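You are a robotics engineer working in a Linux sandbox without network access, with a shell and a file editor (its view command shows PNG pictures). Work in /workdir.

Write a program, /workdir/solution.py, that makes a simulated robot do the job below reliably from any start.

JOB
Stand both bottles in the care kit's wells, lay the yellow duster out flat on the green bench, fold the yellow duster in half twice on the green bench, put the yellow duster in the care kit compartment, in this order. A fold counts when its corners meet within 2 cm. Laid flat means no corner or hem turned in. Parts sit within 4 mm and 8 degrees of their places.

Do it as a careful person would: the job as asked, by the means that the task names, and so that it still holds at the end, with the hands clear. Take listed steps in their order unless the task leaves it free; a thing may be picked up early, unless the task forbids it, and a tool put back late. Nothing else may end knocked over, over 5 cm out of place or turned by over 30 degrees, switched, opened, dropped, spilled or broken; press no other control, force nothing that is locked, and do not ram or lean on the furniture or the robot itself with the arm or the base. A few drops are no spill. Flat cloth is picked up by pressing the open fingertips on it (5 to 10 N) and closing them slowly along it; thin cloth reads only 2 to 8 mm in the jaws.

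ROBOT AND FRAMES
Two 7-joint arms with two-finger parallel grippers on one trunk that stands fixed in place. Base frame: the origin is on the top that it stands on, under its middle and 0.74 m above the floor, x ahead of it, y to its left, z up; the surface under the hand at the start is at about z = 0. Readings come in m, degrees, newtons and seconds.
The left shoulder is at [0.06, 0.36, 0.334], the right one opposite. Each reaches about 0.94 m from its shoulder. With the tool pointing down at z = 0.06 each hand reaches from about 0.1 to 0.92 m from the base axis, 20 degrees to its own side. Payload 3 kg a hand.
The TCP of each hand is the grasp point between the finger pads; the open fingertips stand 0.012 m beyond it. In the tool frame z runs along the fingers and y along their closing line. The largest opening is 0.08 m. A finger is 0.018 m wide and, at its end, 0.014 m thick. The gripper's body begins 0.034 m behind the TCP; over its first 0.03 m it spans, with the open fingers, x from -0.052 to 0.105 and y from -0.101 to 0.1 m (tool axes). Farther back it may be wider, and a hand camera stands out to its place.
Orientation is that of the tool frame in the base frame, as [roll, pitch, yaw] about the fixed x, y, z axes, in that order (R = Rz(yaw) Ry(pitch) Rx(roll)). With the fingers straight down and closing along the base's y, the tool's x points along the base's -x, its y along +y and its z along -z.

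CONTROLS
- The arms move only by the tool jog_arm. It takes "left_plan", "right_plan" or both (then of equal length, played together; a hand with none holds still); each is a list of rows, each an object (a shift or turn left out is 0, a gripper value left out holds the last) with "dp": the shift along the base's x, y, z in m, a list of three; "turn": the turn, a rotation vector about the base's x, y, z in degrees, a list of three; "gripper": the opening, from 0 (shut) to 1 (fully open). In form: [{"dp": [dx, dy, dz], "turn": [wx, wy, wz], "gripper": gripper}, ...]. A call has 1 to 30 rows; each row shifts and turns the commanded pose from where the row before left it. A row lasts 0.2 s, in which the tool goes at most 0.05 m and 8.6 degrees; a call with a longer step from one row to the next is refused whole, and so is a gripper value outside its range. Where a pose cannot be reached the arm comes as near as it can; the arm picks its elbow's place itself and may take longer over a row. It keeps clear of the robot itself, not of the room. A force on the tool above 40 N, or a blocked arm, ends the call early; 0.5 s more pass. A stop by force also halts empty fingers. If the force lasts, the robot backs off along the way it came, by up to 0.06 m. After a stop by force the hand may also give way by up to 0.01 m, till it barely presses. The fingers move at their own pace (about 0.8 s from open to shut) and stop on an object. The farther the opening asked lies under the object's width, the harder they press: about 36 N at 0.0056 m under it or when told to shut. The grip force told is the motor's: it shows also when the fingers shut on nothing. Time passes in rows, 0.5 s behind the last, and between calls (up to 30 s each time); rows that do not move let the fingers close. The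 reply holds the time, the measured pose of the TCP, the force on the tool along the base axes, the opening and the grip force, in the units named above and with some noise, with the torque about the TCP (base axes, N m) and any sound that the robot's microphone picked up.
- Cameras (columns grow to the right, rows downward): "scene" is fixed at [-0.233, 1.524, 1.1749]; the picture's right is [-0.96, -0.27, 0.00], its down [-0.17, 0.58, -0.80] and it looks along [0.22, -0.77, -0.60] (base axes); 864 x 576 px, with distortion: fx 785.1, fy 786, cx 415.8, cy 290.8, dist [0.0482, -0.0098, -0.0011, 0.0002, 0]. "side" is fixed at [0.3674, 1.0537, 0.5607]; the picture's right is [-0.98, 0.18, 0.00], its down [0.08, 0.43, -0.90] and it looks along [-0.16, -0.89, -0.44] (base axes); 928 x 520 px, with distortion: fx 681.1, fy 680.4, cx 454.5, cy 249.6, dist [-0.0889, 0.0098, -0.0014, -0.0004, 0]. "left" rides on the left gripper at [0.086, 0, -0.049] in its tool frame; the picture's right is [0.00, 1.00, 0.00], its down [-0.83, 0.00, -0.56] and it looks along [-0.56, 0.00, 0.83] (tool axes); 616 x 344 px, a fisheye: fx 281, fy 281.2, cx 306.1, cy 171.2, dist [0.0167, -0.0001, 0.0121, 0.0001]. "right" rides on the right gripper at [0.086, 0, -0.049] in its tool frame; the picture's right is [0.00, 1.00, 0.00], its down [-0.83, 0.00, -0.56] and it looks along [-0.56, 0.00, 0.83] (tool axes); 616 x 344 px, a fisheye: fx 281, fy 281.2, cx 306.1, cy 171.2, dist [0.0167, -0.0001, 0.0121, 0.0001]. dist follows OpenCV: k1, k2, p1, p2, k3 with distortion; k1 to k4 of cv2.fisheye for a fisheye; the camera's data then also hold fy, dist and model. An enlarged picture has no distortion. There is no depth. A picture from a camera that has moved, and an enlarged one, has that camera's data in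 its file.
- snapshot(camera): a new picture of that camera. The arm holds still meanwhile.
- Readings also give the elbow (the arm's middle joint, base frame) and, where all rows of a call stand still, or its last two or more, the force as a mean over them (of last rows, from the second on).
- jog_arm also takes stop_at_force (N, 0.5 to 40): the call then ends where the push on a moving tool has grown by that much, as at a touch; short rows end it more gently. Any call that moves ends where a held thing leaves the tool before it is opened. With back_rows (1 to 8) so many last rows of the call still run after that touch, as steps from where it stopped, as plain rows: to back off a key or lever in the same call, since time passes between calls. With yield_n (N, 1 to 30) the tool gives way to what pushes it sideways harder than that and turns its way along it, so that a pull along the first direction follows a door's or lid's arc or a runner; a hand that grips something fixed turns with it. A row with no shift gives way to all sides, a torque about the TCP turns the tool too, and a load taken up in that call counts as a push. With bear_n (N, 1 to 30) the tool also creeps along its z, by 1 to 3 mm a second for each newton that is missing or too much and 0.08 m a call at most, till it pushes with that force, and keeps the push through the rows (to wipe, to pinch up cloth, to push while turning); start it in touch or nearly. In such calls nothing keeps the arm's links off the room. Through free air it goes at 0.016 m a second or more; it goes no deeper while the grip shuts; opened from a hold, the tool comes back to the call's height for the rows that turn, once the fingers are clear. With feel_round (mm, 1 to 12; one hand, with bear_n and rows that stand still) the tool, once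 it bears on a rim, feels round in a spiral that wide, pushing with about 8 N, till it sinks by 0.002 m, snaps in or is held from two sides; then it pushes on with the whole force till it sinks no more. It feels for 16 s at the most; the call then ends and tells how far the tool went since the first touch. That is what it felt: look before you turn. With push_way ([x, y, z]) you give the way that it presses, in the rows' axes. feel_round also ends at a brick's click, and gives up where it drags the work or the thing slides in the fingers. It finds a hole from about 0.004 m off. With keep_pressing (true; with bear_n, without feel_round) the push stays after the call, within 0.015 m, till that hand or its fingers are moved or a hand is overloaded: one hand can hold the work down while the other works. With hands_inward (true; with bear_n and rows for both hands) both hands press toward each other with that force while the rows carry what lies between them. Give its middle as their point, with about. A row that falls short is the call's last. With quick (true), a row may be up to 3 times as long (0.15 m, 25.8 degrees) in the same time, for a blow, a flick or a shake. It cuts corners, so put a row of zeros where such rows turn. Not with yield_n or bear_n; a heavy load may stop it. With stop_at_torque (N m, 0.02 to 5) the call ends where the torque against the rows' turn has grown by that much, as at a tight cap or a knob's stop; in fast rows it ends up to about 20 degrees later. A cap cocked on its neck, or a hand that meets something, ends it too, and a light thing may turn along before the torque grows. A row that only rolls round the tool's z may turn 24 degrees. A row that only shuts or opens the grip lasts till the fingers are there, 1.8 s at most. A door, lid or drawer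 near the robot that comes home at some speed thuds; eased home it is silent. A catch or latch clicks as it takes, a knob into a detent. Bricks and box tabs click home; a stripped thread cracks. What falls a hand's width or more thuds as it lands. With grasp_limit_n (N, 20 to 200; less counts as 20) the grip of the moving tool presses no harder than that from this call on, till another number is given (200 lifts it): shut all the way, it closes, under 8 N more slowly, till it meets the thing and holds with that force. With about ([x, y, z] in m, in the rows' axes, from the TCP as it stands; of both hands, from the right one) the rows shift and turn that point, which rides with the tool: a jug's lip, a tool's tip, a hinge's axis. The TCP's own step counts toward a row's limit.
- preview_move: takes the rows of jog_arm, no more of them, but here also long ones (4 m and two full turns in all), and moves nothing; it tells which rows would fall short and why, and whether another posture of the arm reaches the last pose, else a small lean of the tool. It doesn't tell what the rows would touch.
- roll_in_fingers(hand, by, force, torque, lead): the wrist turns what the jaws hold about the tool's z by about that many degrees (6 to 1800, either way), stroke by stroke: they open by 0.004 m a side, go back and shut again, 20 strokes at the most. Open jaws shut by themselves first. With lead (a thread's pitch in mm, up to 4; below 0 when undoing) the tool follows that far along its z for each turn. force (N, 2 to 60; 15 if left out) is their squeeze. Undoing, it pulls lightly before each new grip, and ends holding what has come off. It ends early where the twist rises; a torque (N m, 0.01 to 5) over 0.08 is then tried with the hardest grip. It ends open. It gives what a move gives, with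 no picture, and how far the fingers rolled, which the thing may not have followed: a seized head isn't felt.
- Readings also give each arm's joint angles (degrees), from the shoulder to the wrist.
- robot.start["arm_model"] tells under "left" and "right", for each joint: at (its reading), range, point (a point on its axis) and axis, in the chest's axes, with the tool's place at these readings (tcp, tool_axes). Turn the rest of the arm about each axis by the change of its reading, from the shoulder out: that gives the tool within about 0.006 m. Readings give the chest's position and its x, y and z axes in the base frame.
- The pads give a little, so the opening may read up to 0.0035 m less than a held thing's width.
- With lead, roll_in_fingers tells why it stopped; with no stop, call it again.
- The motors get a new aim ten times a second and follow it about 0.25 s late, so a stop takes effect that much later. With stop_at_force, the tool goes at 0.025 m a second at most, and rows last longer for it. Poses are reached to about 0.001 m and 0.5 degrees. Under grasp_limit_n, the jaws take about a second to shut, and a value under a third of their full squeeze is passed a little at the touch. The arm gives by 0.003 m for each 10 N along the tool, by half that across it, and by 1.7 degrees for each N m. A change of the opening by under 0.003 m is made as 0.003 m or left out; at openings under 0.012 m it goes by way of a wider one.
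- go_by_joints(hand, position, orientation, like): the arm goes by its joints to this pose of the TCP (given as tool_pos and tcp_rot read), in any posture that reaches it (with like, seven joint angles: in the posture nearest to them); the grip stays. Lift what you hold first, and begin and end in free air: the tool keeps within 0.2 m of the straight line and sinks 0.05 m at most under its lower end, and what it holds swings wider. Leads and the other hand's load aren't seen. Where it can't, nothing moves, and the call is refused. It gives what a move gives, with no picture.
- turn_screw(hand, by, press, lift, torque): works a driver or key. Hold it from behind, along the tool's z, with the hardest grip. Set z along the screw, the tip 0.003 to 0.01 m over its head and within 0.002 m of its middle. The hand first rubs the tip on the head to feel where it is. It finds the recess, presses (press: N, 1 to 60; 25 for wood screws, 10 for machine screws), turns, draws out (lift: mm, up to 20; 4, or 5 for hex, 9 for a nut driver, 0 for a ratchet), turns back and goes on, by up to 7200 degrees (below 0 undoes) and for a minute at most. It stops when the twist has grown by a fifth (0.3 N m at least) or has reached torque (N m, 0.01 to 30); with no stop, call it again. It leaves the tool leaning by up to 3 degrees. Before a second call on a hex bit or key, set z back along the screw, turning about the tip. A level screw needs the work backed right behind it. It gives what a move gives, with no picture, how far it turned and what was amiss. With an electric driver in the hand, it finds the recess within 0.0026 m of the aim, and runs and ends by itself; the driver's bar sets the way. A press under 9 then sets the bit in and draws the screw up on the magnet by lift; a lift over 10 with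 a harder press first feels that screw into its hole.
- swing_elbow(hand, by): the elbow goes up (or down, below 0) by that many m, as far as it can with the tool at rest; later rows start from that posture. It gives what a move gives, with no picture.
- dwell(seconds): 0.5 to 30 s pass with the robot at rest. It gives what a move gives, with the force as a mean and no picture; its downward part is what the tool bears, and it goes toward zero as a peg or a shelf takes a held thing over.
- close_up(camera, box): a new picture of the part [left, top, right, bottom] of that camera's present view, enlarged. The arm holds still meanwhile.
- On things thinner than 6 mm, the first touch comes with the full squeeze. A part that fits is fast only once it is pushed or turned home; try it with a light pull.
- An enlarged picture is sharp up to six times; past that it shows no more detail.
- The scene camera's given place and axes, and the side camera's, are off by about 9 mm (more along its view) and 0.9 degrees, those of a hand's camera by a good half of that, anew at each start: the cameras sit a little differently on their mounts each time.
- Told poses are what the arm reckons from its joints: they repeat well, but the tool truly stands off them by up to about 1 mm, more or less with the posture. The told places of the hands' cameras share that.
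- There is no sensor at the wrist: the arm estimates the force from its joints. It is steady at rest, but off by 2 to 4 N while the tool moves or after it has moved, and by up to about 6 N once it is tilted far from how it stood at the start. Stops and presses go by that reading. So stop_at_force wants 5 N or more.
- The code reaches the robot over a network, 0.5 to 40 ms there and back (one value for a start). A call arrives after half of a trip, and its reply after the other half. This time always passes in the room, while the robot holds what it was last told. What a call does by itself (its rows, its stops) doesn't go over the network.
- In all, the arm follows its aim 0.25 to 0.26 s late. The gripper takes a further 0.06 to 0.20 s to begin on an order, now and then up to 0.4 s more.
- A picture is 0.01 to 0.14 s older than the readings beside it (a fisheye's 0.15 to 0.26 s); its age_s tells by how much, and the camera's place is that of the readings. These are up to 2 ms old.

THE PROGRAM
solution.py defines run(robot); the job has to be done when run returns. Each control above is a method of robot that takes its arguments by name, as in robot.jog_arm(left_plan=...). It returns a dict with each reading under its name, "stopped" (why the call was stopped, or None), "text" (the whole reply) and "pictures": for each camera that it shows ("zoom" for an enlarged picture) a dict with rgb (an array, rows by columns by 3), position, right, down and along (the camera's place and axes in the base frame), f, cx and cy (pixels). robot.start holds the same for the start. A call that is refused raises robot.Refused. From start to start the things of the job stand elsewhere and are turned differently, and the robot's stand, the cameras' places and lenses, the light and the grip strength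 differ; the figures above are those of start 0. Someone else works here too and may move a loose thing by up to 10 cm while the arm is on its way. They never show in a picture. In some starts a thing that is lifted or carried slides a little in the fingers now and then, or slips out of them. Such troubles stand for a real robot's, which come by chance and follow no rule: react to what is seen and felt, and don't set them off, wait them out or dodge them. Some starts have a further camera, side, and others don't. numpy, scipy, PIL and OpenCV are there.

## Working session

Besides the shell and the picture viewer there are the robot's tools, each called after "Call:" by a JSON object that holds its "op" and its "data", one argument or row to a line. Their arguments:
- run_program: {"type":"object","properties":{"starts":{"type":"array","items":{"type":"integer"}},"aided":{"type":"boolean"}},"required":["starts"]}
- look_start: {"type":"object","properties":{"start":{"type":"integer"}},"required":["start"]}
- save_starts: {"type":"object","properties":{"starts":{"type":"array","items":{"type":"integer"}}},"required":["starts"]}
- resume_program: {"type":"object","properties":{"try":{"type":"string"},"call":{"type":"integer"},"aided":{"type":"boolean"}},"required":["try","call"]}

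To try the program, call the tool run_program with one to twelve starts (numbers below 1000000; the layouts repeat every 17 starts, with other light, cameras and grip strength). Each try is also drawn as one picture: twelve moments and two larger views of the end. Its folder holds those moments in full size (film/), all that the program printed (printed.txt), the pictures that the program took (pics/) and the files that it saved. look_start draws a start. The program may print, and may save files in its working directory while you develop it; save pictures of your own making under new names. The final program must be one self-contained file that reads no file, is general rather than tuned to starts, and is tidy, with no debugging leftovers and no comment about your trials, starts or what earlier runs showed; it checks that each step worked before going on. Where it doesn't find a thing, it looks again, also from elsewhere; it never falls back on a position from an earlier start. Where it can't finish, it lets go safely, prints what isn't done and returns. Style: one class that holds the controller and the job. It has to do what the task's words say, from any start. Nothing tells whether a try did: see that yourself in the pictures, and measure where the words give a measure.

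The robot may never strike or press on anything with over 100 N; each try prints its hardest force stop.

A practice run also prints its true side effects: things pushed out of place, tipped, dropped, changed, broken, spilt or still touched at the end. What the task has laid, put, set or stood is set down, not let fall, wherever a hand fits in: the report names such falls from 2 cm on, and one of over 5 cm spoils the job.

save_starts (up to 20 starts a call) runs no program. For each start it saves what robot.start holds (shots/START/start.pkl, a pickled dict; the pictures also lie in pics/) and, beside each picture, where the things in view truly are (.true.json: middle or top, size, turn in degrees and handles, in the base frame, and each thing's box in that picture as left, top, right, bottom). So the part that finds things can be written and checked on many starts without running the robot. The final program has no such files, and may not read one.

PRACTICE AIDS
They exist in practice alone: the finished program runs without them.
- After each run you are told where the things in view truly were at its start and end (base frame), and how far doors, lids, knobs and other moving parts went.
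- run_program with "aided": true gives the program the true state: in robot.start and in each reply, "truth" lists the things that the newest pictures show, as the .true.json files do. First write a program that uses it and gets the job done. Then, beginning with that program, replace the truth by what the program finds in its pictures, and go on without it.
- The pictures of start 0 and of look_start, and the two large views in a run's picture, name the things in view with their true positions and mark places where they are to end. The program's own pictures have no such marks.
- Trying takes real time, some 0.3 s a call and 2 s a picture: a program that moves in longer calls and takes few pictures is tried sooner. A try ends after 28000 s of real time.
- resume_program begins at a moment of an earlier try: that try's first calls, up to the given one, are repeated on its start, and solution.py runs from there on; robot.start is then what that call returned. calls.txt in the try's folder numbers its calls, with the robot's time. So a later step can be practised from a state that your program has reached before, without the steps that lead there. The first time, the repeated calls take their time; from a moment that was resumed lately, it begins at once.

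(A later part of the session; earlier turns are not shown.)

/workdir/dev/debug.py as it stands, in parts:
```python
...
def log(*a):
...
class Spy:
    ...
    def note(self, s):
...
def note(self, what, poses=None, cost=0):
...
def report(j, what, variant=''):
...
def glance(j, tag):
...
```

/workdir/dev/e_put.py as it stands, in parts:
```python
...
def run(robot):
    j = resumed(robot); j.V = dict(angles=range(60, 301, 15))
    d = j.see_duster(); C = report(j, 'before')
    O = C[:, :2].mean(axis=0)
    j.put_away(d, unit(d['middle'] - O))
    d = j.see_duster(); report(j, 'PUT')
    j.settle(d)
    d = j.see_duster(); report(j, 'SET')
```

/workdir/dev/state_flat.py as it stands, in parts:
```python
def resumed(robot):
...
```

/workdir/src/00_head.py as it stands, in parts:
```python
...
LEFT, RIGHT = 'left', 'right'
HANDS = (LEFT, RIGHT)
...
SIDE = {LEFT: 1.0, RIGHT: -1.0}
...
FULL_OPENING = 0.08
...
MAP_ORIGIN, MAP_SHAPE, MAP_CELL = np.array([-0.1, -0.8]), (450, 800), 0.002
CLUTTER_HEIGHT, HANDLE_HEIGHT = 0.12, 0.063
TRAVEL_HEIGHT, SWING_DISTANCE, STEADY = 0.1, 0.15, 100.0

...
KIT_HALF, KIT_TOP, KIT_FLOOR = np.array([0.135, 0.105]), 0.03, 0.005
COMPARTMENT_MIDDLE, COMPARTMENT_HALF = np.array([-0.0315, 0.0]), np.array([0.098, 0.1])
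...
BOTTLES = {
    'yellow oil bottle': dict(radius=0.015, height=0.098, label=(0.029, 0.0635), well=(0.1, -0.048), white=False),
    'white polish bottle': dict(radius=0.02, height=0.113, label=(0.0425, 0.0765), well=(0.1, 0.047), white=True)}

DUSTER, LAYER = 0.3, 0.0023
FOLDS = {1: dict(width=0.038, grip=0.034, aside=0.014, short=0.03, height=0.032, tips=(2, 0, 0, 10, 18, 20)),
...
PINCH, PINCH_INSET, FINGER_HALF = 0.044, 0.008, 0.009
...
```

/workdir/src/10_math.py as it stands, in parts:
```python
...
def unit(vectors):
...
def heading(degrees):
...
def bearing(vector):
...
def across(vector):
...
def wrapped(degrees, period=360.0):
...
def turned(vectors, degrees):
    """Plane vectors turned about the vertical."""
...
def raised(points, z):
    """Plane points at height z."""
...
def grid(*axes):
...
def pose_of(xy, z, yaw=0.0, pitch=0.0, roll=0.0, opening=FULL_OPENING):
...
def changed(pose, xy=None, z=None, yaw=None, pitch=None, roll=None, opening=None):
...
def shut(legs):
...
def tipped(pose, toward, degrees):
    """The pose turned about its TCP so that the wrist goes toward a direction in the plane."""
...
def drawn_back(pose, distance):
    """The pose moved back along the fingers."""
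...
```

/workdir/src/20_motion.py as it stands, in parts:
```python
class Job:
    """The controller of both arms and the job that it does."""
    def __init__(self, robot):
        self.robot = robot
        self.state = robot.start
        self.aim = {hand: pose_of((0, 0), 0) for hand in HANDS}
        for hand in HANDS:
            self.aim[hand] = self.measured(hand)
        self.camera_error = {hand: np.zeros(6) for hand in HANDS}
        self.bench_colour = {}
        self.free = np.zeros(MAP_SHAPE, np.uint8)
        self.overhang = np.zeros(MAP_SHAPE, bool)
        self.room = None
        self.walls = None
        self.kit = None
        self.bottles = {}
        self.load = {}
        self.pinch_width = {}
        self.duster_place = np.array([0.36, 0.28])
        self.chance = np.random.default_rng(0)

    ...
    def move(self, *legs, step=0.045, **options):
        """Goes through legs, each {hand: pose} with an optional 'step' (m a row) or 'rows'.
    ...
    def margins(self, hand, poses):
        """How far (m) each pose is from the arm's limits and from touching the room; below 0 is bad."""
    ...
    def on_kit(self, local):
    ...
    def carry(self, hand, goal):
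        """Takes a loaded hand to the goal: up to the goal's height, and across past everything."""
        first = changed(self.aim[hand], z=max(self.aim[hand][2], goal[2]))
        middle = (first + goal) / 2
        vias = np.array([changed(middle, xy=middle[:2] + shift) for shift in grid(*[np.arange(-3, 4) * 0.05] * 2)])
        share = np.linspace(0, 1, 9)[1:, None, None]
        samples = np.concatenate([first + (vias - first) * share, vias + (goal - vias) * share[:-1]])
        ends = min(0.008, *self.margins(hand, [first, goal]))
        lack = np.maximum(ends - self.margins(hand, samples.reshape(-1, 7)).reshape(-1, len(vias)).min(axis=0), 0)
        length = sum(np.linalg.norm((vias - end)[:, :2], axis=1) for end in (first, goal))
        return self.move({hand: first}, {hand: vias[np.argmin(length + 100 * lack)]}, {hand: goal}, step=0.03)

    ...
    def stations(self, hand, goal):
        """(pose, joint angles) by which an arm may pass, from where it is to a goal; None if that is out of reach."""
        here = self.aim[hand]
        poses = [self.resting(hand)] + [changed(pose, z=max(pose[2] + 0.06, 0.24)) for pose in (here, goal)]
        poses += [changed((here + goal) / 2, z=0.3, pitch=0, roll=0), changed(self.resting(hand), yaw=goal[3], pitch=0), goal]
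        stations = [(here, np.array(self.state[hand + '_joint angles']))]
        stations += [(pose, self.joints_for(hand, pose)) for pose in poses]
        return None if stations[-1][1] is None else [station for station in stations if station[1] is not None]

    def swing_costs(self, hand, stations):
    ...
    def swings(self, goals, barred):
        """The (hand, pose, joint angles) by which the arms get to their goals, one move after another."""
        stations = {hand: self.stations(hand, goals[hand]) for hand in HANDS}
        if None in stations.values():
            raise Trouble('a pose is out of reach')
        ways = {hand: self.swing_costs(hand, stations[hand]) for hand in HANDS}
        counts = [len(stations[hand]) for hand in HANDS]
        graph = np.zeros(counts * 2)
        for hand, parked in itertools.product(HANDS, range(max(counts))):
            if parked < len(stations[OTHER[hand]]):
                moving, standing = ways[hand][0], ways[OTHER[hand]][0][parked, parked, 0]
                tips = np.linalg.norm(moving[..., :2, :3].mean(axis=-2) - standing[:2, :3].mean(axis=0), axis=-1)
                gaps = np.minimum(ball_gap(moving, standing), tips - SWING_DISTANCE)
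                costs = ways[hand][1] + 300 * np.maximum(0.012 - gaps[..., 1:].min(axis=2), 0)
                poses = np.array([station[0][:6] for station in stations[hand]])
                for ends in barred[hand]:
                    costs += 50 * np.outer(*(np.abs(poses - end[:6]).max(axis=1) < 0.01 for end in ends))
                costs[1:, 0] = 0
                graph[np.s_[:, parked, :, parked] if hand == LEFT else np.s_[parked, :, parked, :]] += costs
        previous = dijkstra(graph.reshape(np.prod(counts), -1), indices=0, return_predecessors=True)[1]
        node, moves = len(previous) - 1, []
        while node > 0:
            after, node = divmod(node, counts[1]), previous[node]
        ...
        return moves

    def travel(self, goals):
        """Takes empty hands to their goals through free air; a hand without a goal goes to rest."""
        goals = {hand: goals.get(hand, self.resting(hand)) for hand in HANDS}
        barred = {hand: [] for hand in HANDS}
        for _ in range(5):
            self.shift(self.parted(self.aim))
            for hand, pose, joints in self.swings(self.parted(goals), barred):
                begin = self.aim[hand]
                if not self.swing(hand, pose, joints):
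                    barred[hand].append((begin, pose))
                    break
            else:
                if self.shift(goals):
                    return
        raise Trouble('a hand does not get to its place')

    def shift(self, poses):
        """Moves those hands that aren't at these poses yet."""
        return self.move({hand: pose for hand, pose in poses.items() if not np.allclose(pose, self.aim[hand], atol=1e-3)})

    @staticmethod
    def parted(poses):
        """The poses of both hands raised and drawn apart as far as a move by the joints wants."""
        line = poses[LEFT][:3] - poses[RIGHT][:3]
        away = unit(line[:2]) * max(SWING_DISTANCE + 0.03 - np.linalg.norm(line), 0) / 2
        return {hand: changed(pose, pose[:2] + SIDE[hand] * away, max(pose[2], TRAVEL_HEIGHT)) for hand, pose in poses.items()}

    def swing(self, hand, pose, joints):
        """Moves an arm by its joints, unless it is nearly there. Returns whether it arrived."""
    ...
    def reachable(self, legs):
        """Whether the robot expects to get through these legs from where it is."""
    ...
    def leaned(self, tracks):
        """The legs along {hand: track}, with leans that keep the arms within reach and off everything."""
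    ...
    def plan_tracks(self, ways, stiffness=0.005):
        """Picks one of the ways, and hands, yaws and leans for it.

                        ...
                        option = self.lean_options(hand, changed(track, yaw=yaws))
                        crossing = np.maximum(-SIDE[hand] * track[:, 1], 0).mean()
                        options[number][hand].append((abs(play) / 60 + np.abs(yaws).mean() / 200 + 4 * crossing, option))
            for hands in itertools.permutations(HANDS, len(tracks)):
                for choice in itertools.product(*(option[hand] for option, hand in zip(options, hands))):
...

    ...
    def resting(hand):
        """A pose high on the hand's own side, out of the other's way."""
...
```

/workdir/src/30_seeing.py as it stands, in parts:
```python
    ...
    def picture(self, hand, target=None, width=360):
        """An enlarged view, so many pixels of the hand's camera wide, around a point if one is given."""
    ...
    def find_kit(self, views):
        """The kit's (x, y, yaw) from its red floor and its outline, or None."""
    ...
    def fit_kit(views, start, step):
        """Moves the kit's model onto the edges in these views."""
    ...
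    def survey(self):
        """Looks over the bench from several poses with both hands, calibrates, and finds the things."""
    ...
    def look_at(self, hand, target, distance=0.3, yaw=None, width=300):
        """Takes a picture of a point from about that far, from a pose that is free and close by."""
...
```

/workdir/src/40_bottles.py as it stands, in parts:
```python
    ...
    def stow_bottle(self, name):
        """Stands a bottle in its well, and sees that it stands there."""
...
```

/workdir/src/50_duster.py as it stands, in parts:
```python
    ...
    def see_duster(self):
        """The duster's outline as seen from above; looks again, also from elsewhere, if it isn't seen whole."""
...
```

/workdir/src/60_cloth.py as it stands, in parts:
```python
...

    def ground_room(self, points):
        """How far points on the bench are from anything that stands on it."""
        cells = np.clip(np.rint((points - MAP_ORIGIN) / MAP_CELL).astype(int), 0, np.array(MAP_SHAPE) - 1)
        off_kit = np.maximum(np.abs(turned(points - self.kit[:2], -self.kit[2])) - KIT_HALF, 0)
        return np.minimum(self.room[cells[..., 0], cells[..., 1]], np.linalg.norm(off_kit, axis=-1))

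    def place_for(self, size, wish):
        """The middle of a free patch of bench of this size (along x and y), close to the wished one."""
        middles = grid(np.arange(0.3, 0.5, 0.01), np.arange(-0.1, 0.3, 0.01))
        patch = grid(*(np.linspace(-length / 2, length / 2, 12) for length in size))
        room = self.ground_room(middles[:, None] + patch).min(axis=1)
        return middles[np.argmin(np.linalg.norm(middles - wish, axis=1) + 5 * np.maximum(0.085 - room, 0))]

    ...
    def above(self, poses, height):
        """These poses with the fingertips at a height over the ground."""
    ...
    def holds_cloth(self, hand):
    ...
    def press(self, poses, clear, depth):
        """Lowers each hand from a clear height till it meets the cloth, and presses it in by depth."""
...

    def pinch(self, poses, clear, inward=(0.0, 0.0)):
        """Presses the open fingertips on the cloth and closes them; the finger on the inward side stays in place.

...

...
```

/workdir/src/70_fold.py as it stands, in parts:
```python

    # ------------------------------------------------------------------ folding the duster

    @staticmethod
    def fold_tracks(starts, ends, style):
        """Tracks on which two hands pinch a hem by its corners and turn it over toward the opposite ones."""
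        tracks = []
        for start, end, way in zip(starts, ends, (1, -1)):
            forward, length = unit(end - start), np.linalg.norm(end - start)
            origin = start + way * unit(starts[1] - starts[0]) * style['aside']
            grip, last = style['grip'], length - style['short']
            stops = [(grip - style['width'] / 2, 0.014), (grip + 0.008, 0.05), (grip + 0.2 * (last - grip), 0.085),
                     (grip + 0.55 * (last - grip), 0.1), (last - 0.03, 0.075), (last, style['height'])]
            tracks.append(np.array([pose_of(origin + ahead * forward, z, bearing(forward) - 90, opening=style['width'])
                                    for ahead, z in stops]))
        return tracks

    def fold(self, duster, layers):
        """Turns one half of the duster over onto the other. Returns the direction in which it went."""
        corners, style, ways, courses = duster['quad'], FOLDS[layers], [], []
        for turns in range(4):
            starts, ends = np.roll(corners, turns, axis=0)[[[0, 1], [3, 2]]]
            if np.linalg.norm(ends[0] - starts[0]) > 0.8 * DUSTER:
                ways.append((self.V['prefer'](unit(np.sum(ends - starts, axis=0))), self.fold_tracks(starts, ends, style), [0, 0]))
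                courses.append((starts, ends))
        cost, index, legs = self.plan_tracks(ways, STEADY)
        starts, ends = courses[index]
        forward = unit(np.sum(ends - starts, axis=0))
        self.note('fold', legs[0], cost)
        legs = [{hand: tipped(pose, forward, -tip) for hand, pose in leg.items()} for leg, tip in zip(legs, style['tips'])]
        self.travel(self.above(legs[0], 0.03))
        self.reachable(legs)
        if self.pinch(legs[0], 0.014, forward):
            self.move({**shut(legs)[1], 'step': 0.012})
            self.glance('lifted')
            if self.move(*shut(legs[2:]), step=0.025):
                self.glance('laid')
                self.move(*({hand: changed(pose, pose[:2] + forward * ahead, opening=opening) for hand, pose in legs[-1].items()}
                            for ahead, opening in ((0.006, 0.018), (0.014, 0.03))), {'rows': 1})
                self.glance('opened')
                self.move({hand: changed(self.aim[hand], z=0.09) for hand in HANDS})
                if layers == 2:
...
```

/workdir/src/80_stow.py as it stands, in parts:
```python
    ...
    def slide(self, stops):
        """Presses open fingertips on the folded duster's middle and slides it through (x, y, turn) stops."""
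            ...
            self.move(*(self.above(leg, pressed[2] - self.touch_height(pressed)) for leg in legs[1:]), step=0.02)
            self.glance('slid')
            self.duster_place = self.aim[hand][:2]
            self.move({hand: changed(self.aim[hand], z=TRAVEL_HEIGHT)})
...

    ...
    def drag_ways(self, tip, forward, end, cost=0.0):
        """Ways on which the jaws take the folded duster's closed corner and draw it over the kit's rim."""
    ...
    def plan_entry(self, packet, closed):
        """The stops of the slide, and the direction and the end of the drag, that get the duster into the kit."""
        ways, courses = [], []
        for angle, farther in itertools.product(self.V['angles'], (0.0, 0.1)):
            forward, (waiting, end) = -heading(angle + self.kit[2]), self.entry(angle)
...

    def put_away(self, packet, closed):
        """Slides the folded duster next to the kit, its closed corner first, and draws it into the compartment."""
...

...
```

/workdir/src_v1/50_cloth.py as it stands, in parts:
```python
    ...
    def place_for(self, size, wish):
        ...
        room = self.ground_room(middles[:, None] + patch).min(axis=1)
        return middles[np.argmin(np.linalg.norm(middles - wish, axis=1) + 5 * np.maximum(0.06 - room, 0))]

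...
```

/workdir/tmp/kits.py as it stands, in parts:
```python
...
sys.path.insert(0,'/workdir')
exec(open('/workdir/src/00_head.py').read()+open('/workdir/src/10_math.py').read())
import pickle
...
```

```bash
cd /workdir && cp -r src src_v4 && python3 - <<'EOF'
import re
s=open('src/60_cloth.py').read()
head=s[:s.index("    def pinch(self")]
new='''    def work_jaws(self, poses, inward, openings):
        """Takes pressed jaws through openings; the finger on the inward side, if there is one, stays in place."""
        self.move(*({hand: changed(pose, pose[:2] + np.multiply(inward, (pose[6] - opening) / 2), opening=opening)
                     for hand, pose in poses.items() for opening in [openings[hand][stage]]}
                    for stage in range(len(next(iter(openings.values()))))), {'rows': 2})

    def pinch(self, poses, clear, inward=(0.0, 0.0), readings=None, depth=0.0025):
        """Presses the open fingertips on the cloth and closes them. Returns whether all hands then hold cloth.

        A hand whose jaws read outside their range of readings wipes its pleat out and tries a wider or narrower one.
        """
        hands, readings = list(poses), dict(zip(poses, readings or [ANY_LAYERS] * 2))
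        for attempt in range(3):
            pressed = self.press(poses, clear, depth)
            self.pinch_width.update({hand: pose[6] for hand, pose in poses.items()})
            openings = {hand: [*np.linspace(pose[6], 0.013, 4), 0.0] for hand, pose in poses.items()}
            self.work_jaws(pressed, inward, {hand: stages[1:] for hand, stages in openings.items()})
            for _ in range(3):
                self.move({hand: changed(self.aim[hand], z=self.aim[hand][2] + 0.002, opening=0.0) for hand in poses
                           if self.state['stopped'] or self.state[hand + '_finger_force'] < 12}, {'rows': 3})
            log('RES pinch', attempt, {h: (self.state[h + '_opening'], self.state[h + '_finger_force'], poses[h][[0, 1, 3, 4, 6]]) for h in poses})
            lack = {hand: np.sign(np.clip(reading, *readings[hand]) - reading)
                    for hand in poses for reading in [self.state[hand + '_opening']]}
            poses = {hand: changed(pose, opening=min(pose[6] + 0.007 * lack[hand], FULL_OPENING))
                     for hand, pose in poses.items() if lack[hand]}
            if attempt == 2 or not poses:
                break
            self.work_jaws({hand: pressed[hand] for hand in poses}, inward, {hand: openings[hand][-2::-1] for hand in poses})
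            self.move(self.above({hand: self.aim[hand] for hand in poses}, clear))
        return all(map(self.holds_cloth, hands))

    def drop_cloth(self):
        """Lowers whatever cloth is held to the bench, opens the jaws and lifts the hands."""
        hands = [hand for hand in HANDS if self.aim[hand][6] == 0 or self.aim[hand][2] < 0.08]
        if hands:
            low, high = self.leaned({hand: [changed(self.aim[hand], z=z) for z in (0.024, TRAVEL_HEIGHT)] for hand in hands})
            self.move({hand: low[hand] for hand in hands if self.holds_cloth(hand) and self.aim[hand][2] > 0.04})
            opened = {hand: changed(self.aim[hand], opening=max(self.aim[hand][6], 0.04)) for hand in hands}
            self.move(opened, {'rows': 2}, {hand: changed(high[hand], opening=opened[hand][6]) for hand in hands})

    @staticmethod
    def carry_tracks(poses, turn, path, apart):
        """Tracks that lift the cloth at these poses, turn it, and take the middle of the hands along a path."""
        centre = np.mean([pose[:2] for pose in poses], axis=0)
        top = path[0][2]
        stops = [(centre + (path[0][:2] - centre) * share, z, share, None)
                 for share, z in ((0, 0.014), (0, 0.1), (0.33, 0.7 * top), (0.66, top), (1, top))]
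        stops += [(point[:2], point[2], 1, apart) for point in path[1:]]
        return [np.array([changed(pose, z=z, yaw=pose[3] + turn * share, xy=xy + turned(
            pose[:2] - centre if width is None else unit(pose[:2] - centre) * width / 2, turn * share))
            for xy, z, share, width in stops]) for pose in poses]

    @staticmethod
    def path_to(end, forward, stops):
        """The TCP's points at stops, each a distance short of the end and a height of the fingertips."""
        return [raised(end - forward * short, 0.012 + height) for short, height in stops]

    @staticmethod
    def glide(length, travel):
        """Stops on which cloth that hangs this long touches the bench on the move, and trails behind."""
        return [(travel, length + 0.05), (travel, length + 0.015), (travel - 0.09, length - 0.03), (0.33 * travel, 0.45 * length)]

    def stretched(self, legs, widest):
        """Draws the hands apart till the cloth is taut. Returns the legs with the hands that far apart."""
        line = self.aim[LEFT][:2] - self.aim[RIGHT][:2]
        wider = unit(line) * np.clip((widest - np.linalg.norm(line)) / 2, 0.003, 0.06)
        self.move({hand: changed(self.aim[hand], xy=self.aim[hand][:2] + SIDE[hand] * wider) for hand in HANDS},
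                  step=0.003, stop_at_force=6)
        apart = np.linalg.norm(self.aim[LEFT][:2] - self.aim[RIGHT][:2]) - 0.004
        log('RES stretch', round(np.linalg.norm(line), 3), round(apart, 3), self.state['left_wrist_force'], self.state['right_wrist_force'])
        return self.leaned({hand: [changed(leg[hand], xy=(leg[LEFT][:2] + leg[RIGHT][:2] + SIDE[hand] * apart * unit(line)) / 2)
                                   for leg in legs] for hand in HANDS})

    # ------------------------------------------------------------------ laying the duster flat

    @staticmethod
    def tip_spot(duster, tip):
        """A pinch across a tip of the outline: its pose, by how much its yaw may differ, and what the jaws may read."""
        outline = duster['outline']
        inward = unit(outline[np.linalg.norm(outline - tip, axis=1) < 0.05].mean(axis=0) - tip)
        return pose_of(tip + 0.018 * inward, 0.014, bearing(inward), opening=0.05), 35, ANY_LAYERS

    def corner_spot(self, point, along, inward, readings=ANY_LAYERS):
        """A pinch in a corner, for carrying the hem that runs along from it."""
        return pose_of(point + (self.inset + PINCH / 2) * inward + (FINGER_HALF + 0.001) * along, 0.014,
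                       bearing(inward) - 90, opening=PINCH), 0, readings

    def hang_out(self, spot):
        """Lifts the duster by one spot and trails it out along y, which brings a corner to its far end.

        Returns where the spot has come to lie, or None.
        """
        pose, play, _ = spot
        middle = self.place_for((0.16, 0.44), (0.4, 0.12))
        ends = [middle + 0.2 * forward for forward in np.array([[0, -1], [0, 1]])]
        paths = [self.path_to(end, unit(end - middle), self.glide(0.4, 0.5) + [(0.03, 0.05), (0, 0.012)]) for end in ends]
        ways = [(20 * np.maximum(0.1 - self.off_kit(path[0][:2]), 0), self.carry_tracks([pose], 0, path, None), [play])
                for path in paths]
        cost, index, legs = self.plan_tracks(ways)
        if cost > WORST_COST or not self.travel(legs[1]):
            return None
        self.note('hang', legs[0], cost)
        if self.pinch(legs[0], 0.03) and self.move(*shut(legs[1:])):
            self.duster_place = middle
        self.drop_cloth()
        return ends[index]

    def spread(self, spots, inward, what):
        """Lifts the duster by two spots, stretches it between the hands and trails it out along x.

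        With the direction from a hem into the cloth, that hem is smoothed out too. Returns whether it was tried.
        """
        poses, plays, readings = zip(*spots)
        line = poses[0][:2] - poses[1][:2]
        if inward is None:
            widest, depth, stops = 0.39, 0.2, self.glide(0.2, 0.27) + [(0.02, 0.03), (0, 0.012)]
        else:
            widest, depth = 0.285, DUSTER
            stops = self.glide(DUSTER - PINCH - self.inset, 0.32 - self.inset) + [(-self.inset - 0.002, self.inset + 0.012), (0, 0.005)]
            stops += [(-PINCH / 2 - SMOOTHING, 0.002)]
        apart = np.clip(widest, np.linalg.norm(line), np.linalg.norm(line) + 0.05)
        ways, courses = [], []
        for angle, side, shift in itertools.product((0, 180), (90, -90), (-0.035, 0, 0.035)):
            turn, forward = wrapped(angle + side - bearing(line)), heading(angle)
            if abs(turn) < 120 and (inward is None or turned(inward, turn) @ forward < 0):
                middle = self.place_for((depth - 0.1, apart + 0.02), (0.37 + 0.025 * forward[0] + shift, 0.05))
                path = self.path_to(middle + forward * (depth / 2 + stops[-1][0] - 0.025), forward, stops)
                ways.append((abs(turn) / 90, self.carry_tracks(poses, turn, path, apart), plays))
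                courses.append((middle, forward))
        cost, index, legs = self.plan_tracks(ways)
        log('  option', what, round(cost, 2), courses[index])
        if cost > WORST_COST or not self.travel(legs[1]):
            return False
        self.note(what, legs[0], cost)
        if self.pinch(legs[0], 0.012, readings=readings) and self.move(*shut(legs[1:5])):
            self.duster_place, forward = courses[index]
            legs = self.stretched(shut(legs[5:]), widest + 0.03)
            if inward is None:
                self.move(*legs, step=0.035)
            elif self.move(*legs[:-2], step=0.035):
                self.smooth_out(legs[-2], forward)
        self.drop_cloth()
        return True

    def smooth_out(self, poses, forward):
        """Sets a pinched hem down, wipes its pleat out with the leading fingers, and draws the slack out behind."""
        if not self.move({'rows': 1}, self.above(poses, 0.005), step=0.008):
            return
        pressed = self.press(poses, 0.005, 0.002)
        self.work_jaws(pressed, -forward, {hand: np.linspace(0, self.pinch_width[hand] + 0.002, 4)[1:] for hand in HANDS})
        outward = unit(poses[LEFT][:2] - poses[RIGHT][:2])
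        drawn = {hand: changed(self.aim[hand], self.aim[hand][:2] + SMOOTHING * forward + 0.002 * SIDE[hand] * outward)
                 for hand in HANDS}
        self.move(drawn, {'rows': 1}, {hand: changed(pose, z=TRAVEL_HEIGHT) for hand, pose in drawn.items()}, step=0.012)

    @staticmethod
    def merit(corner):
        """How much (up to 1) a corner of the outline looks like one of the duster's own, lying smooth."""
        return (1 - abs(corner['angle'] - 90) / 40 - corner['blunt'] / 0.012 - corner['rough'] / 0.08
                - max(0, 0.05 - min(corner['runs'])) / 0.05)

    def hem_options(self, duster):
        """(merit, two spots, direction into the cloth) of the hems by which the duster can be lifted."""
        options, outline = [], duster['outline']
        layers = ONE_LAYER if duster['area'] < 0.72 else ANY_LAYERS
        for corner, side in itertools.product(duster['corners'], (0, 1)):
            merit = self.merit(corner if duster['area'] > 0.72 else dict(corner, rough=corner['rough'] / 3, blunt=corner['blunt'] / 2))
            if merit < 0 or corner['runs'][side] < 0.1:
                continue
            along = unit(corner['ends'][side] - corner['point'])
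            inward = across(along) * (1, -1)[side]
            offsets = outline - corner['point']
            reach = np.where(np.abs(offsets @ inward) < 0.025 + 0.12 * offsets @ along, offsets @ along, 0)
            end, length = outline[np.argmax(reach)], reach.max()
            if not 0.22 < length < 0.335:
                continue
            spot = self.corner_spot(corner['point'], along, corner['sides'][1 - side], layers)
            mate = min(duster['corners'], key=lambda other: np.linalg.norm(other['point'] - end))
            if np.linalg.norm(mate['point'] - end) < 0.03 and self.merit(mate) > 0 and length > 0.27:
                options.append((1 + merit + self.merit(mate),
                                [spot, self.corner_spot(mate['point'], -along, mate['sides'][side], layers)], inward, 'corners'))
            else:
                options.append((merit - abs(length - 0.29) / 0.1, [spot, self.tip_spot(duster, end)], inward, 'hem'))
        if duster['area'] > 0.72:
            nearest = [outline[np.argmin(np.linalg.norm(outline - point, axis=1))] for point in duster['frame']]
            missing = np.linalg.norm(nearest - duster['frame'], axis=1)
            for one, other in ((0, 1), (1, 2), (2, 3), (3, 0)):
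                along = unit(duster['frame'][other] - duster['frame'][one])
                spots = [self.corner_spot(nearest[index], way * along, across(along)) for index, way in ((one, 1), (other, -1))]
                options.append((1.1 - (missing[one] + missing[other]) / 0.05, spots, across(along), 'frame'))
        return options

    def is_flat(self, duster):
        """Whether the outline is a full square with four sharp corners."""
        missing = [np.linalg.norm(duster['outline'] - point, axis=1).min() for point in duster['quad']]
        log('flat?', duster['size'], round(duster['fill'], 3), np.array(missing))
        return duster['size'][0] > 0.28 and np.ptp(duster['size']) < 0.012 and duster['fill'] > 0.945 and max(missing) < 0.008

    def lay_flat(self):
        """Lifts the duster and trails it out, by ever better spots, till it lies flat.

        Hung by any spot it shows a corner, hung by that the opposite one, and spread by both a hem.
        """
        best, stalled, hangs, held = 0.0, 0, 0, np.array([0.4, -0.5])
        for _ in range(40):
            duster = self.see_duster()
            if self.is_flat(duster):
                return duster
            self.inset = self.chance.choice([0.008, 0.022]); log('RES inset', self.inset)
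            best, stalled = (duster['area'], 0) if duster['area'] > min(best + 0.04, 0.85) else (best, stalled + 1)
            outline = duster['outline'][::2]
            apart = np.linalg.norm(outline[:, None] - outline, axis=2)
            tips = [self.tip_spot(duster, outline[index]) for index in np.unravel_index(np.argmax(apart), apart.shape)]
            options = sorted(self.hem_options(duster), key=lambda option: self.chance.normal(-option[0], 0.1))[:4]
            if hangs and apart.max() > 0.365 - 0.02 * hangs:
                options.append((0, tips, None, 'tips'))
            if stalled < 3 and any(self.spread(*option[1:]) for option in options):
                hangs = 0
                continue
            tips.sort(key=lambda spot: -np.linalg.norm(spot[0][:2] - held))
            spots = [self.tip_spot(duster, point) for point in self.chance.choice(outline, 6)]
            ends = (self.hang_out(spot) for spot in (tips if hangs < 4 else []) + spots)
            held = next((end for end in ends if end is not None), held)
            best, hangs = 0.0, hangs % 4 + 1
        raise Trouble('the duster does not lie flat')
'''
head=head.replace('''    def ground_room(self, points):
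        """How far points on the bench are from anything that stands on it."""
        cells = np.clip(np.rint((points - MAP_ORIGIN) / MAP_CELL).astype(int), 0, np.array(MAP_SHAPE) - 1)
        off_kit = np.maximum(np.abs(turned(points - self.kit[:2], -self.kit[2])) - KIT_HALF, 0)
        return np.minimum(self.room[cells[..., 0], cells[..., 1]], np.linalg.norm(off_kit, axis=-1))
''','''    def off_kit(self, points):
        """How far points on the bench are from the kit."""
        return np.linalg.norm(np.maximum(np.abs(turned(points - self.kit[:2], -self.kit[2])) - KIT_HALF, 0), axis=-1)

    def ground_room(self, points):
        """How far points on the bench are from anything that stands on it."""
        cells = np.clip(np.rint((points - MAP_ORIGIN) / MAP_CELL).astype(int), 0, np.array(MAP_SHAPE) - 1)
        return np.minimum(self.room[cells[..., 0], cells[..., 1]], self.off_kit(points))
''').replace("5 * np.maximum(0.085 - room, 0)","5 * np.maximum(0.06 - room, 0)").replace("middles = grid(np.arange(0.3, 0.5, 0.01), np.arange(-0.1, 0.3, 0.01))","middles = grid([wish[0]], np.arange(-0.1, 0.3, 0.01))").replace('''"""The middle of a free patch of bench of this size (along x and y), close to the wished one."""''','''"""The middle of a free patch of bench of this size (along x and y), as little beside the wished one as can be."""''')
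open('src/60_cloth.py','w').write(head+new)

open('src/70_fold.py','w').write('''
    # ------------------------------------------------------------------ folding the duster

    @staticmethod
    def page_turn(starts, ends, asides):
        """The legs on which both hands pinch a strip's end, their wrists leaning apart, and turn it over.

        The corners at both ends, and how far beside the long edges the hands stay, are given for left and right.
        """
        legs = [{} for _ in range(7)]
        for hand, start, end, aside in zip(HANDS, starts, ends, asides):
            forward, grip = unit(end - start), PINCH_INSET + WIDE_PINCH
            origin, way = start + SIDE[hand] * aside * across(forward), np.linalg.norm(end - start) - grip - FLAP_SHORT
            for leg, (ahead, z, tip) in zip(legs, (
                    (-WIDE_PINCH / 2, 0.014, 0), (0.002, 0.05, 0), (0.2 * way, 0.09, 0), (0.54 * way, 0.11, 15),
                    (0.81 * way, 0.085, 22), (way - 0.004, 0.055, 25), (way, 0.045, 25))):
                leg[hand] = tipped(pose_of(origin + (grip + ahead) * forward, z, bearing(-forward) - 90 * SIDE[hand], -18,
                                           opening=WIDE_PINCH), forward, -tip)
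        return legs

    def strip_place(self, side):
        """Where the duster, folded once and lying along x, leaves the arms room for the second fold."""
        middles = grid(np.arange(0.34, 0.44, 0.01), np.arange(-0.02, 0.2, 0.01))
        corners = np.array([[1, 0.5], [1, -0.5]]) * side / 2
        legs = self.page_turn(corners, corners * [-1, 1], (0.02, 0.02))
        lack = sum(np.maximum(0.012 - self.margins(hand, changed(np.tile(leg[hand], (len(middles), 1)), middles + leg[hand][:2])), 0)
                   for leg in legs[::3] for hand in HANDS)
        lack += np.maximum(0.06 - self.ground_room(middles[:, None] + grid(*[np.linspace(-1, 1, 9)] * 2) * corners[0]).min(axis=1), 0)
        return middles[np.argmin(np.linalg.norm(middles - (0.41, 0.03), axis=1) + 10 * lack)]

    def fold_once(self, duster):
        """Lifts the duster along its middle, so that its halves hang side by side, and trails them down as one.

        Returns the direction from the open edge to the crease.
        """
        side = duster['size'].mean()
        middle, length, ground = self.strip_place(side), (side - PINCH) / 2, 2 * LAYER
        travel = 1.25 * length + 0.05
        stops = [(travel, length + 0.05), (travel, length + 0.02 + ground), (travel - 0.04, length - 0.01 + ground),
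                 (0.42 * travel, length / 2 + ground), (0.025, ground + 0.012), (0, ground + 0.004)]
        ways, courses = [], []
        for turns, angle in itertools.product(range(4), (90, 270)):
            corners, forward = np.roll(duster['quad'], turns, axis=0), heading(angle)
            ends = np.array([corners[:2].mean(axis=0), corners[2:].mean(axis=0)])
            ahead = -across(unit(ends[1] - ends[0]))
            turn, points = wrapped(angle - bearing(ahead)), ends + 0.018 * unit(ends[::-1] - ends) - 0.002 * ahead
            if abs(turn) < 120:
                path = self.path_to(middle + forward * (side / 4 - PINCH / 2), forward, stops)
                near_kit = np.maximum(0.04 - self.off_kit(path[0][:2] + np.outer(np.linspace(-side, side, 9) / 2, [1, 0])), 0)
                poses = [pose_of(point, 0.014, bearing(ahead) - 90, opening=PINCH) for point in points]
                ways.append((abs(turn) / 60 + 100 * near_kit.max(),
                             self.carry_tracks(poses, turn, path, np.linalg.norm(points[0] - points[1])), [0, 0]))
                courses.append(forward)
        cost, index, legs = self.plan_tracks(ways)
        forward = courses[index]
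        self.note('fold1', legs[0], cost)
        log('RES fold1', middle, forward)
        if (self.travel(legs[1]) and self.pinch(legs[0], 0.016)
                and self.move(*shut(legs[1:3]), step=0.012) and self.move(*shut(legs[3:5]), step=0.025)):
            self.duster_place = middle
            legs = self.stretched(shut(legs[5:]), np.linalg.norm(self.aim[LEFT][:2] - self.aim[RIGHT][:2]) + 0.02)
            if self.move(*legs[:2], {'rows': 2}, *legs[2:], {'rows': 1}, step=0.02):
                opened = [{hand: changed(pose, pose[:2] + forward * ahead, pose[2] + rise, opening=opening)
                           for hand, pose in legs[-1].items()} for ahead, rise, opening in (
                    (0.008, 0, 0.02), (0.018, 0, 0.04), (0.028, 0, 0.056), (0.04, 0.003, 0.056))]
                self.move(*opened[:3], {'rows': 2}, {**opened[3], 'step': 0.01})
        self.drop_cloth()
        return forward

    def fold_again(self, strip, crease):
        """Turns the strip's far end over onto its near one. Returns the direction in which it went."""
        by_x = strip['quad'][np.argsort(-strip['quad'][:, 0])]
        starts, ends = (pair[np.argsort(-pair[:, 1])] for pair in (by_x[:2], by_x[2:]))
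        forward = unit(np.sum(ends - starts, axis=0))
        legs = self.page_turn(starts, ends, [0.024 if SIDE[hand] * crease[1] > 0 else 0.019 for hand in HANDS])
        self.note('fold2', legs[0], min(self.margins(h, [l[h] for l in legs]).min() for h in HANDS) * 1000)
        if (self.travel(self.above(legs[0], 0.04)) and self.reachable(legs)
                and self.pinch(legs[0], 0.016, forward, [TWO_LAYERS] * 2, 0.002)
                and self.move({**shut(legs)[1], 'step': 0.012}, *shut(legs[2:]), step=0.025)):
            self.move(*({hand: tipped(changed(pose, pose[:2] + forward * ahead, z, opening=opening), forward, tip)
                         for hand, pose in legs[-1].items()} for ahead, z, tip, opening in (
                (0.006, 0.045, 0, 0.018), (0.014, 0.043, 5, 0.03), (0.014, 0.043, 5, 0.03), (0.006, TRAVEL_HEIGHT, 5, 0.03))))
            self.duster_place = 0.25 * starts.mean(axis=0) + 0.75 * ends.mean(axis=0)
            open_end, crease_end = sorted(ends, key=lambda end: end @ crease)
            self.V['wipe'](self)
            for end, aside in ((open_end, 0.031), (crease_end, -0.035)):
                self.turn_out(end + aside * unit(crease_end - open_end) - 0.094 * forward, forward)
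        self.drop_cloth()
        return forward

    def turn_out(self, anchor, forward):
        """Flips the hem that a pinch has left turned back: one fingertip holds the cloth, the other pushes the hem."""
        openings = np.linspace(0.008, FULL_OPENING, 10)
        track = np.array([pose_of(anchor + forward * opening / 2, 0.018, bearing(forward) - 90, opening=opening)
                          for opening in openings[[0, -1]]])
        legs = self.plan_tracks([(0, [track], [0])], STEADY)[2]
        if self.travel(self.above(legs[0], 0.04)):
            (hand, pose), = self.press(legs[0], 0.018, 0.002).items()
            self.move(*({hand: tipped(changed(pose, pose[:2] + forward * (opening - openings[0]) / 2, opening=opening), forward,
                                      -np.degrees(0.0008 / (opening + 0.014)))} for opening in openings), {'rows': 2})
            self.move({hand: changed(self.aim[hand], z=TRAVEL_HEIGHT)})
''')

s=open('src/00_head.py').read()
s=s[:s.index('DUSTER, LAYER')]+'''DUSTER, LAYER, FINGER_HALF = 0.3, 0.0023, 0.009
PINCH, WIDE_PINCH, PINCH_INSET, BEAK = 0.044, 0.048, 0.008, 0.028
SMOOTHING, FLAP_SHORT = 0.04, 0.076
# What the jaws read with a pleat of so many layers between them.
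ANY_LAYERS, ONE_LAYER, TWO_LAYERS = (0.0009, 1.0), (0.0009, 0.0034), (0.0031, 1.0)


class Trouble(Exception):
    """A step could not be done."""
'''
s=s.replace("TRAVEL_HEIGHT, SWING_DISTANCE, STEADY = 0.1, 0.15, 100.0","TRAVEL_HEIGHT, SWING_DISTANCE, STEADY, WORST_COST = 0.1, 0.15, 100.0, 14.0")
open('src/00_head.py','w').write(s)

s=open('src/20_motion.py').read()
s=s.replace('''        """Takes empty hands to their goals through free air; a hand without a goal goes to rest."""
        goals = {hand: goals.get(hand, self.resting(hand)) for hand in HANDS}
        barred = {hand: [] for hand in HANDS}
        for _ in range(5):
            self.shift(self.parted(self.aim))
            for hand, pose, joints in self.swings(self.parted(goals), barred):
                begin = self.aim[hand]
                if not self.swing(hand, pose, joints):
                    barred[hand].append((begin, pose))
                    break
            else:
                if self.shift(goals):
                    return
        raise Trouble('a hand does not get to its place')
''','''        """Takes empty hands to their goals through free air; a hand without a goal goes to rest.

        Returns whether they got there.
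        """
        goals = {hand: goals.get(hand, self.resting(hand)) for hand in HANDS}
        barred = {hand: [] for hand in HANDS}
        for attempt in range(5):
            self.shift(self.parted(self.aim))
            if attempt == 3:
                self.shift({hand: changed(pose, pose[:2] + [0, 0.08 * SIDE[hand]], max(pose[2], 0.24))
                            for hand, pose in self.aim.items() if SIDE[hand] * pose[1] < 0.3})
            moves = self.swings(self.parted(goals), barred)
            if moves is None:
                break
            for hand, pose, joints in moves:
                begin = self.aim[hand]
                if not self.swing(hand, pose, joints):
                    barred[hand].append((begin, pose))
                    break
            else:
                if self.shift(goals):
                    return True
        log('RES travel failed', goals)
        return False
''')
s=s.replace('''        """The (hand, pose, joint angles) by which the arms get to their goals, one move after another."""''','''        """The (hand, pose, joint angles) by which the arms get to their goals, one move after another, or None."""''')
s=s.replace('''            raise Trouble('a pose is out of reach')
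''','''            return None
''')
s=s.replace('''                        crossing = np.maximum(-SIDE[hand] * track[:, 1], 0).mean()
                        options[number][hand].append((abs(play) / 60 + np.abs(yaws).mean() / 200 + 4 * crossing, option))''','''                        crossing = np.maximum(-SIDE[hand] * track[:, 1], 0)
                        crossing = 4 * crossing.mean() + 60 * max(crossing.max() - 0.17, 0)
                        options[number][hand].append((abs(play) / 60 + np.abs(yaws).mean() / 200 + crossing, option))''')
s=s.replace("return self.move({hand: first}, {hand: vias[np.argmin(length + 100 * lack)]}, {hand: goal}, step=0.03)","return self.move({hand: first}, {hand: vias[np.argmin(length + 100 * lack)]}, {hand: goal}, step=0.012)")
open('src/20_motion.py','w').write(s)
EOF
grep -n "self.travel" src/*.py
```

```text
src/30_seeing.py:283:        self.travel({hand: poses[np.argmin(cost)]})
src/40_bottles.py:27:        self.travel({hand: changed(drawn_back(pick, 0.05), opening=FULL_OPENING)})
src/60_cloth.py:142:        if cost > WORST_COST or not self.travel(legs[1]):
src/60_cloth.py:174:        if cost > WORST_COST or not self.travel(legs[1]):
src/70_fold.py:58:        if (self.travel(legs[1]) and self.pinch(legs[0], 0.016)
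src/70_fold.py:77:        if (self.travel(self.above(legs[0], 0.04)) and self.reachable(legs)
src/70_fold.py:97:        if self.travel(self.above(legs[0], 0.04)):
src/80_stow.py:32:            self.travel(self.above(legs[0], 0.045))
src/80_stow.py:82:        self.travel(self.above(legs[0], 0.045))
```

```bash
cd /workdir && python3 - <<'EOF'
s=open('src/80_stow.py').read()
s=s[:s.index("    def put_away(self")]
s=s.replace("self.V['angles']","range(60, 301, 15)")
s=s.replace('''            self.travel(self.above(legs[0], 0.045))
            (hand, pressed), = self.press''','''            if not self.travel(self.above(legs[0], 0.045)):
                return
            (hand, pressed), = self.press''').replace("            self.glance('slid')\n","")
s+='''    def draw_in(self, packet, forward, end):
        """Takes the folded duster by its leading corner and draws it over the kit's rim."""
        tip = max(packet['frame'], key=lambda corner: corner @ forward)
        cost, _, legs = self.plan_tracks(self.drag_ways(tip, unit(tip - packet['middle']), end), 0.02)
        self.note('drag', legs[0], cost)
        if cost < 2 * WORST_COST and self.travel(self.above(legs[0], 0.045)) and self.pinch(legs[0], 0.012, depth=0.0):
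            if self.move({**shut(legs)[1], 'step': 0.012}, *shut(legs[2:]), step=0.015):
                self.duster_place = self.on_kit(COMPARTMENT_MIDDLE)
        self.drop_cloth()

    def overhang_of(self, packet):
        """How far the folded duster's middle, and its outline, lie beyond the compartment's walls."""
        return [(np.abs(turned(points - self.on_kit(COMPARTMENT_MIDDLE), -self.kit[2])) - COMPARTMENT_HALF).max()
                for points in (packet['middle'], packet['outline'])]

    def put_away(self, packet, closed):
        """Slides the folded duster next to the kit, its closed corner first, and draws it into the compartment.

        Returns whether it lies there still folded.
        """
        entry = None
        for _ in range(8):
            closed = unit(max(packet['frame'] - packet['middle'], key=lambda corner: corner @ closed))
            middle, outline = self.overhang_of(packet)
            log('RES overhang', round(middle, 3), round(outline, 3))
            if outline < -0.002:
                return True
            if middle < -0.03:
                turn = wrapped(self.kit[2] - bearing(packet['frame'][1] - packet['frame'][0]), 90)
                self.slide(np.linspace([*packet['middle'], 0], [*self.on_kit(COMPARTMENT_MIDDLE), turn], 3))
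            elif entry and np.linalg.norm(packet['middle'] - entry[0][-1, :2]) < 0.03 and closed @ entry[1] > 0.95:
                self.draw_in(packet, *entry[1:])
            else:
                self.check_kit()
                entry = self.plan_entry(packet, closed)
                self.slide(entry[0])
                closed = entry[1]
            packet = self.see_duster()
            if not self.is_folded(packet, 2):
                break
        return False
'''
open('src/80_stow.py','w').write(s)

open('src/90_job.py','w').write('''
    # ------------------------------------------------------------------ the job

    def stow_duster(self):
        """Lays the duster flat, folds it twice and puts it away; begins anew where a step has come out badly."""
        for _ in range(10):
            try:
                crease = self.fold_once(self.lay_flat())
                strip = self.see_duster()
                if self.is_folded(strip, 1):
                    forward = self.fold_again(strip, crease)
                    packet = self.see_duster()
                    if self.is_folded(packet, 2) and self.put_away(packet, crease - forward):
                        return
            except Trouble as trouble:
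                print('beginning anew:', trouble)
                log('RES trouble', trouble)
                self.drop_cloth()
        raise Trouble('the duster is not folded and put away')
''')

s=open('src/30_seeing.py').read()
s+='''
    def check_kit(self):
        """Looks at the kit again, since it may have been moved."""
        view = self.look_at(RIGHT, raised(self.kit[:2], KIT_TOP), 0.4, None, 340)
        kit = self.find_kit([view])
        log('RES kit again', None if kit is None else kit - self.kit, self.fit_kit([view], self.kit, 0.002))
'''
open('src/30_seeing.py','w').write(s)
s=open('src/40_bottles.py').read()
s=s.replace('''        self.travel({hand: changed(drawn_back(pick, 0.05), opening=FULL_OPENING)})
''','''        if not self.travel({hand: changed(drawn_back(pick, 0.05), opening=FULL_OPENING)}):
            return None
''')
open('src/40_bottles.py','w').write(s)
s=open('src/20_motion.py').read()
s=s.replace("        self.pinch_width = {}\n","        self.pinch_width = {}\n        self.inset = PINCH_INSET\n")
open('src/20_motion.py','w').write(s)
EOF
cat > dev/e_all.py <<'EOF'
LIMIT = 2300
def is_folded(j, d, layers):
    C = report(j, f'F{layers}')[:, :2]
    D = np.sort(np.linalg.norm(C[:, None] - C, axis=2), axis=1)
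    if layers == 1: return 0.11 < d['size'][0] < 0.2 and d['size'][1] > 0.25 and D[:, 1].max() < 0.03
    return d['size'][1] < 0.22 and D.max() < 0.035
Job.is_folded = is_folded
def wipe(j):
    v = j.picture(RIGHT, raised(j.duster_place, 0.01), 300)
    log('RES before wipe', j.robot.truth['yellow duster']['own_corners'])
Job.V = dict(wipe=wipe)

def run(robot):
    j = Job(Spy(robot))
    j.chance = np.random.default_rng(j.robot.id + 5)
    j.survey()
    for name in BOTTLES:
        try: j.stow_bottle(name)
        except Trouble as t: log('RES trouble', t)
    try:
        j.stow_duster()
        j.note('DONE')
    except TimeUp:
        pass
    j.travel({})
EOF
cat > dev/e_all_resume.py <<'EOF'
def run(robot):
    j = resumed(robot)
    j.inset = 0.022
    d = j.see_duster()
    j.spread(*max(j.hem_options(d), key=lambda o: o[0])[1:])
    try:
        j.stow_duster()
        j.note('DONE')
    except TimeUp:
        pass
LIMIT = 600
EOF
dev/build.sh dev/state_flat.py dev/e_all.py dev/e_all_resume.py; cat dev/fake.py | head -30; cat tmp/t2.py | head -40
```

```text
1764 solution.py
"""a kinematic stand-in for the robot: replays a picture, to catch slips of the pen offline"""
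import sys,os,pickle,numpy as np
from scipy.spatial.transform import Rotation
class Fake:
    Refused=Exception
    def __init__(s,start):
        s.start=start; s.s={k:v for k,v in start.items() if k!='pictures'}; s.rows=0
    def jog_arm(s,**kw):
        st=dict(s.s); st['stopped']=None; st['text']='clock'
        for h in ('left','right'):
            if h+'_plan' in kw:
                assert 1<=len(kw[h+'_plan'])<=30
                p=np.array(st[h+'_tool_pos']); r=Rotation.from_euler('xyz',st[h+'_tcp_rot'],degrees=True)
                for row in kw[h+'_plan']:
                    assert np.linalg.norm(row['dp'])<=0.05 and np.linalg.norm(row['turn'])<=8.6,row
                    p=p+row['dp']; r=Rotation.from_rotvec(row['turn'],degrees=True)*r
                    st[h+'_opening']=max(row['gripper']*0.08,0.002)
                st[h+'_tool_pos']=p.round(4).tolist(); st[h+'_tcp_rot']=r.as_euler('xyz',degrees=True).tolist(); n=len(kw[h+'_plan'])
        st['clock']+=0.2*n+0.5; s.s=st
        return st
from off import *
import solution
solution.log=lambda *a: print(*a)
def layouts():
    for i in range(17):
        f=(glob.glob(f'/workdir/runs/017_start{i}/n01.pkl')+glob.glob(f'/workdir/runs/013_start{i}/n01.pkl'))[0]
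        j,d,raw=loadn(f)
        j.bottles={n:(j.on_kit(b['well']),KIT_FLOOR) for n,b in BOTTLES.items()}
        yield i,j
if __name__=='__main__':
  for i,j in layouts():
    j.V=dict(angles=range(60,301,15))
    m=np.array([0.32,0.1 if i!=15 else 0.14]); packet=dict(middle=m,frame=m+SQUARE*0.081)
    t=time.time(); print(i,end=' ')
    stops,f,end=j.plan_entry(packet,unit([1,1]))
    out=[]
    mid=j.on_kit(COMPARTMENT_MIDDLE); turn=wrapped(j.kit[2]-bearing(f)-45,90)
    for st in (stops,np.linspace([*(mid-0.02*f),0],[*mid,turn],3)):
      try:
        while len(st)>1:
            legs=j.plan_stroke(st); st=st[len(legs)-1:]; (h,)=legs[0]; out.append((h[0],len(legs),[int(l[h][4]) for l in legs]))
      except Trouble: out.append(('FAIL',st[:2].round(2).tolist()))
    print('     ',out,round(time.time()-t,1))
```

Call:
{"op": "resume_program", "data": {
  "try": "013_start13",
  "call": 176,
  "aided": true
}}

```text
start 13: the program ran to its end; ended at 543 s after 107 calls; force stops 2, the hardest at 40 N; side effects: none; picture: runs/062_start13/film.png
truly, at the start (base frame, m): wooden care kit middle [0.302, -0.543, 0.015], turned -167.0 degrees; white polish bottle middle [0.425, -0.246, 0.057], turned 151.0 degrees; yellow oil bottle middle [0.258, -0.317, 0.049], turned -66.0 degrees; yellow duster middle [0.426, 0.201, 0.023], its own corners [[0.376, 0.192, 0.001], [0.466, 0.11, 0.001], [0.397, 0.157, 0.022], [0.382, 0.324, 0.001]], 18% lying open; green bench top [0.338, -0.09, 0.0], turned 90.0 degrees; care kit compartment top [0.333, -0.536, 0.005], turned -167.0 degrees; hand brush middle [0.67, -0.11, 0.039], turned -86.0 degrees; small enamel tin middle [0.675, 0.3, 0.036], turned -120.0 degrees; wood stain tin middle [0.66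, 0.41, 0.059], turned -80.0 degrees
truly, at the end (base frame, m): wooden care kit middle [0.304, -0.544, 0.015], turned -167.0 degrees; white polish bottle middle [0.217, -0.612, 0.062], turned 151.0 degrees; yellow oil bottle middle [0.196, -0.52, 0.054], turned -76.0 degrees; yellow duster middle [0.441, 0.051, 0.003], its own corners [[0.557, 0.21, 0.001], [0.294, 0.206, 0.001], [0.302, -0.106, 0.004], [0.559, -0.1, 0.001]], 82% lying open; green bench top [0.338, -0.09, 0.0], turned 90.0 degrees; care kit compartment top [0.335, -0.537, 0.005], turned -167.0 degrees; hand brush middle [0.67, -0.11, 0.039], turned -86.0 degrees; small enamel tin middle [0.675, 0.3, 0.036], turned -120.0 degrees; wood stain tin middle [0.66, 0.41, 0.059], turned -80.0 degrees
```

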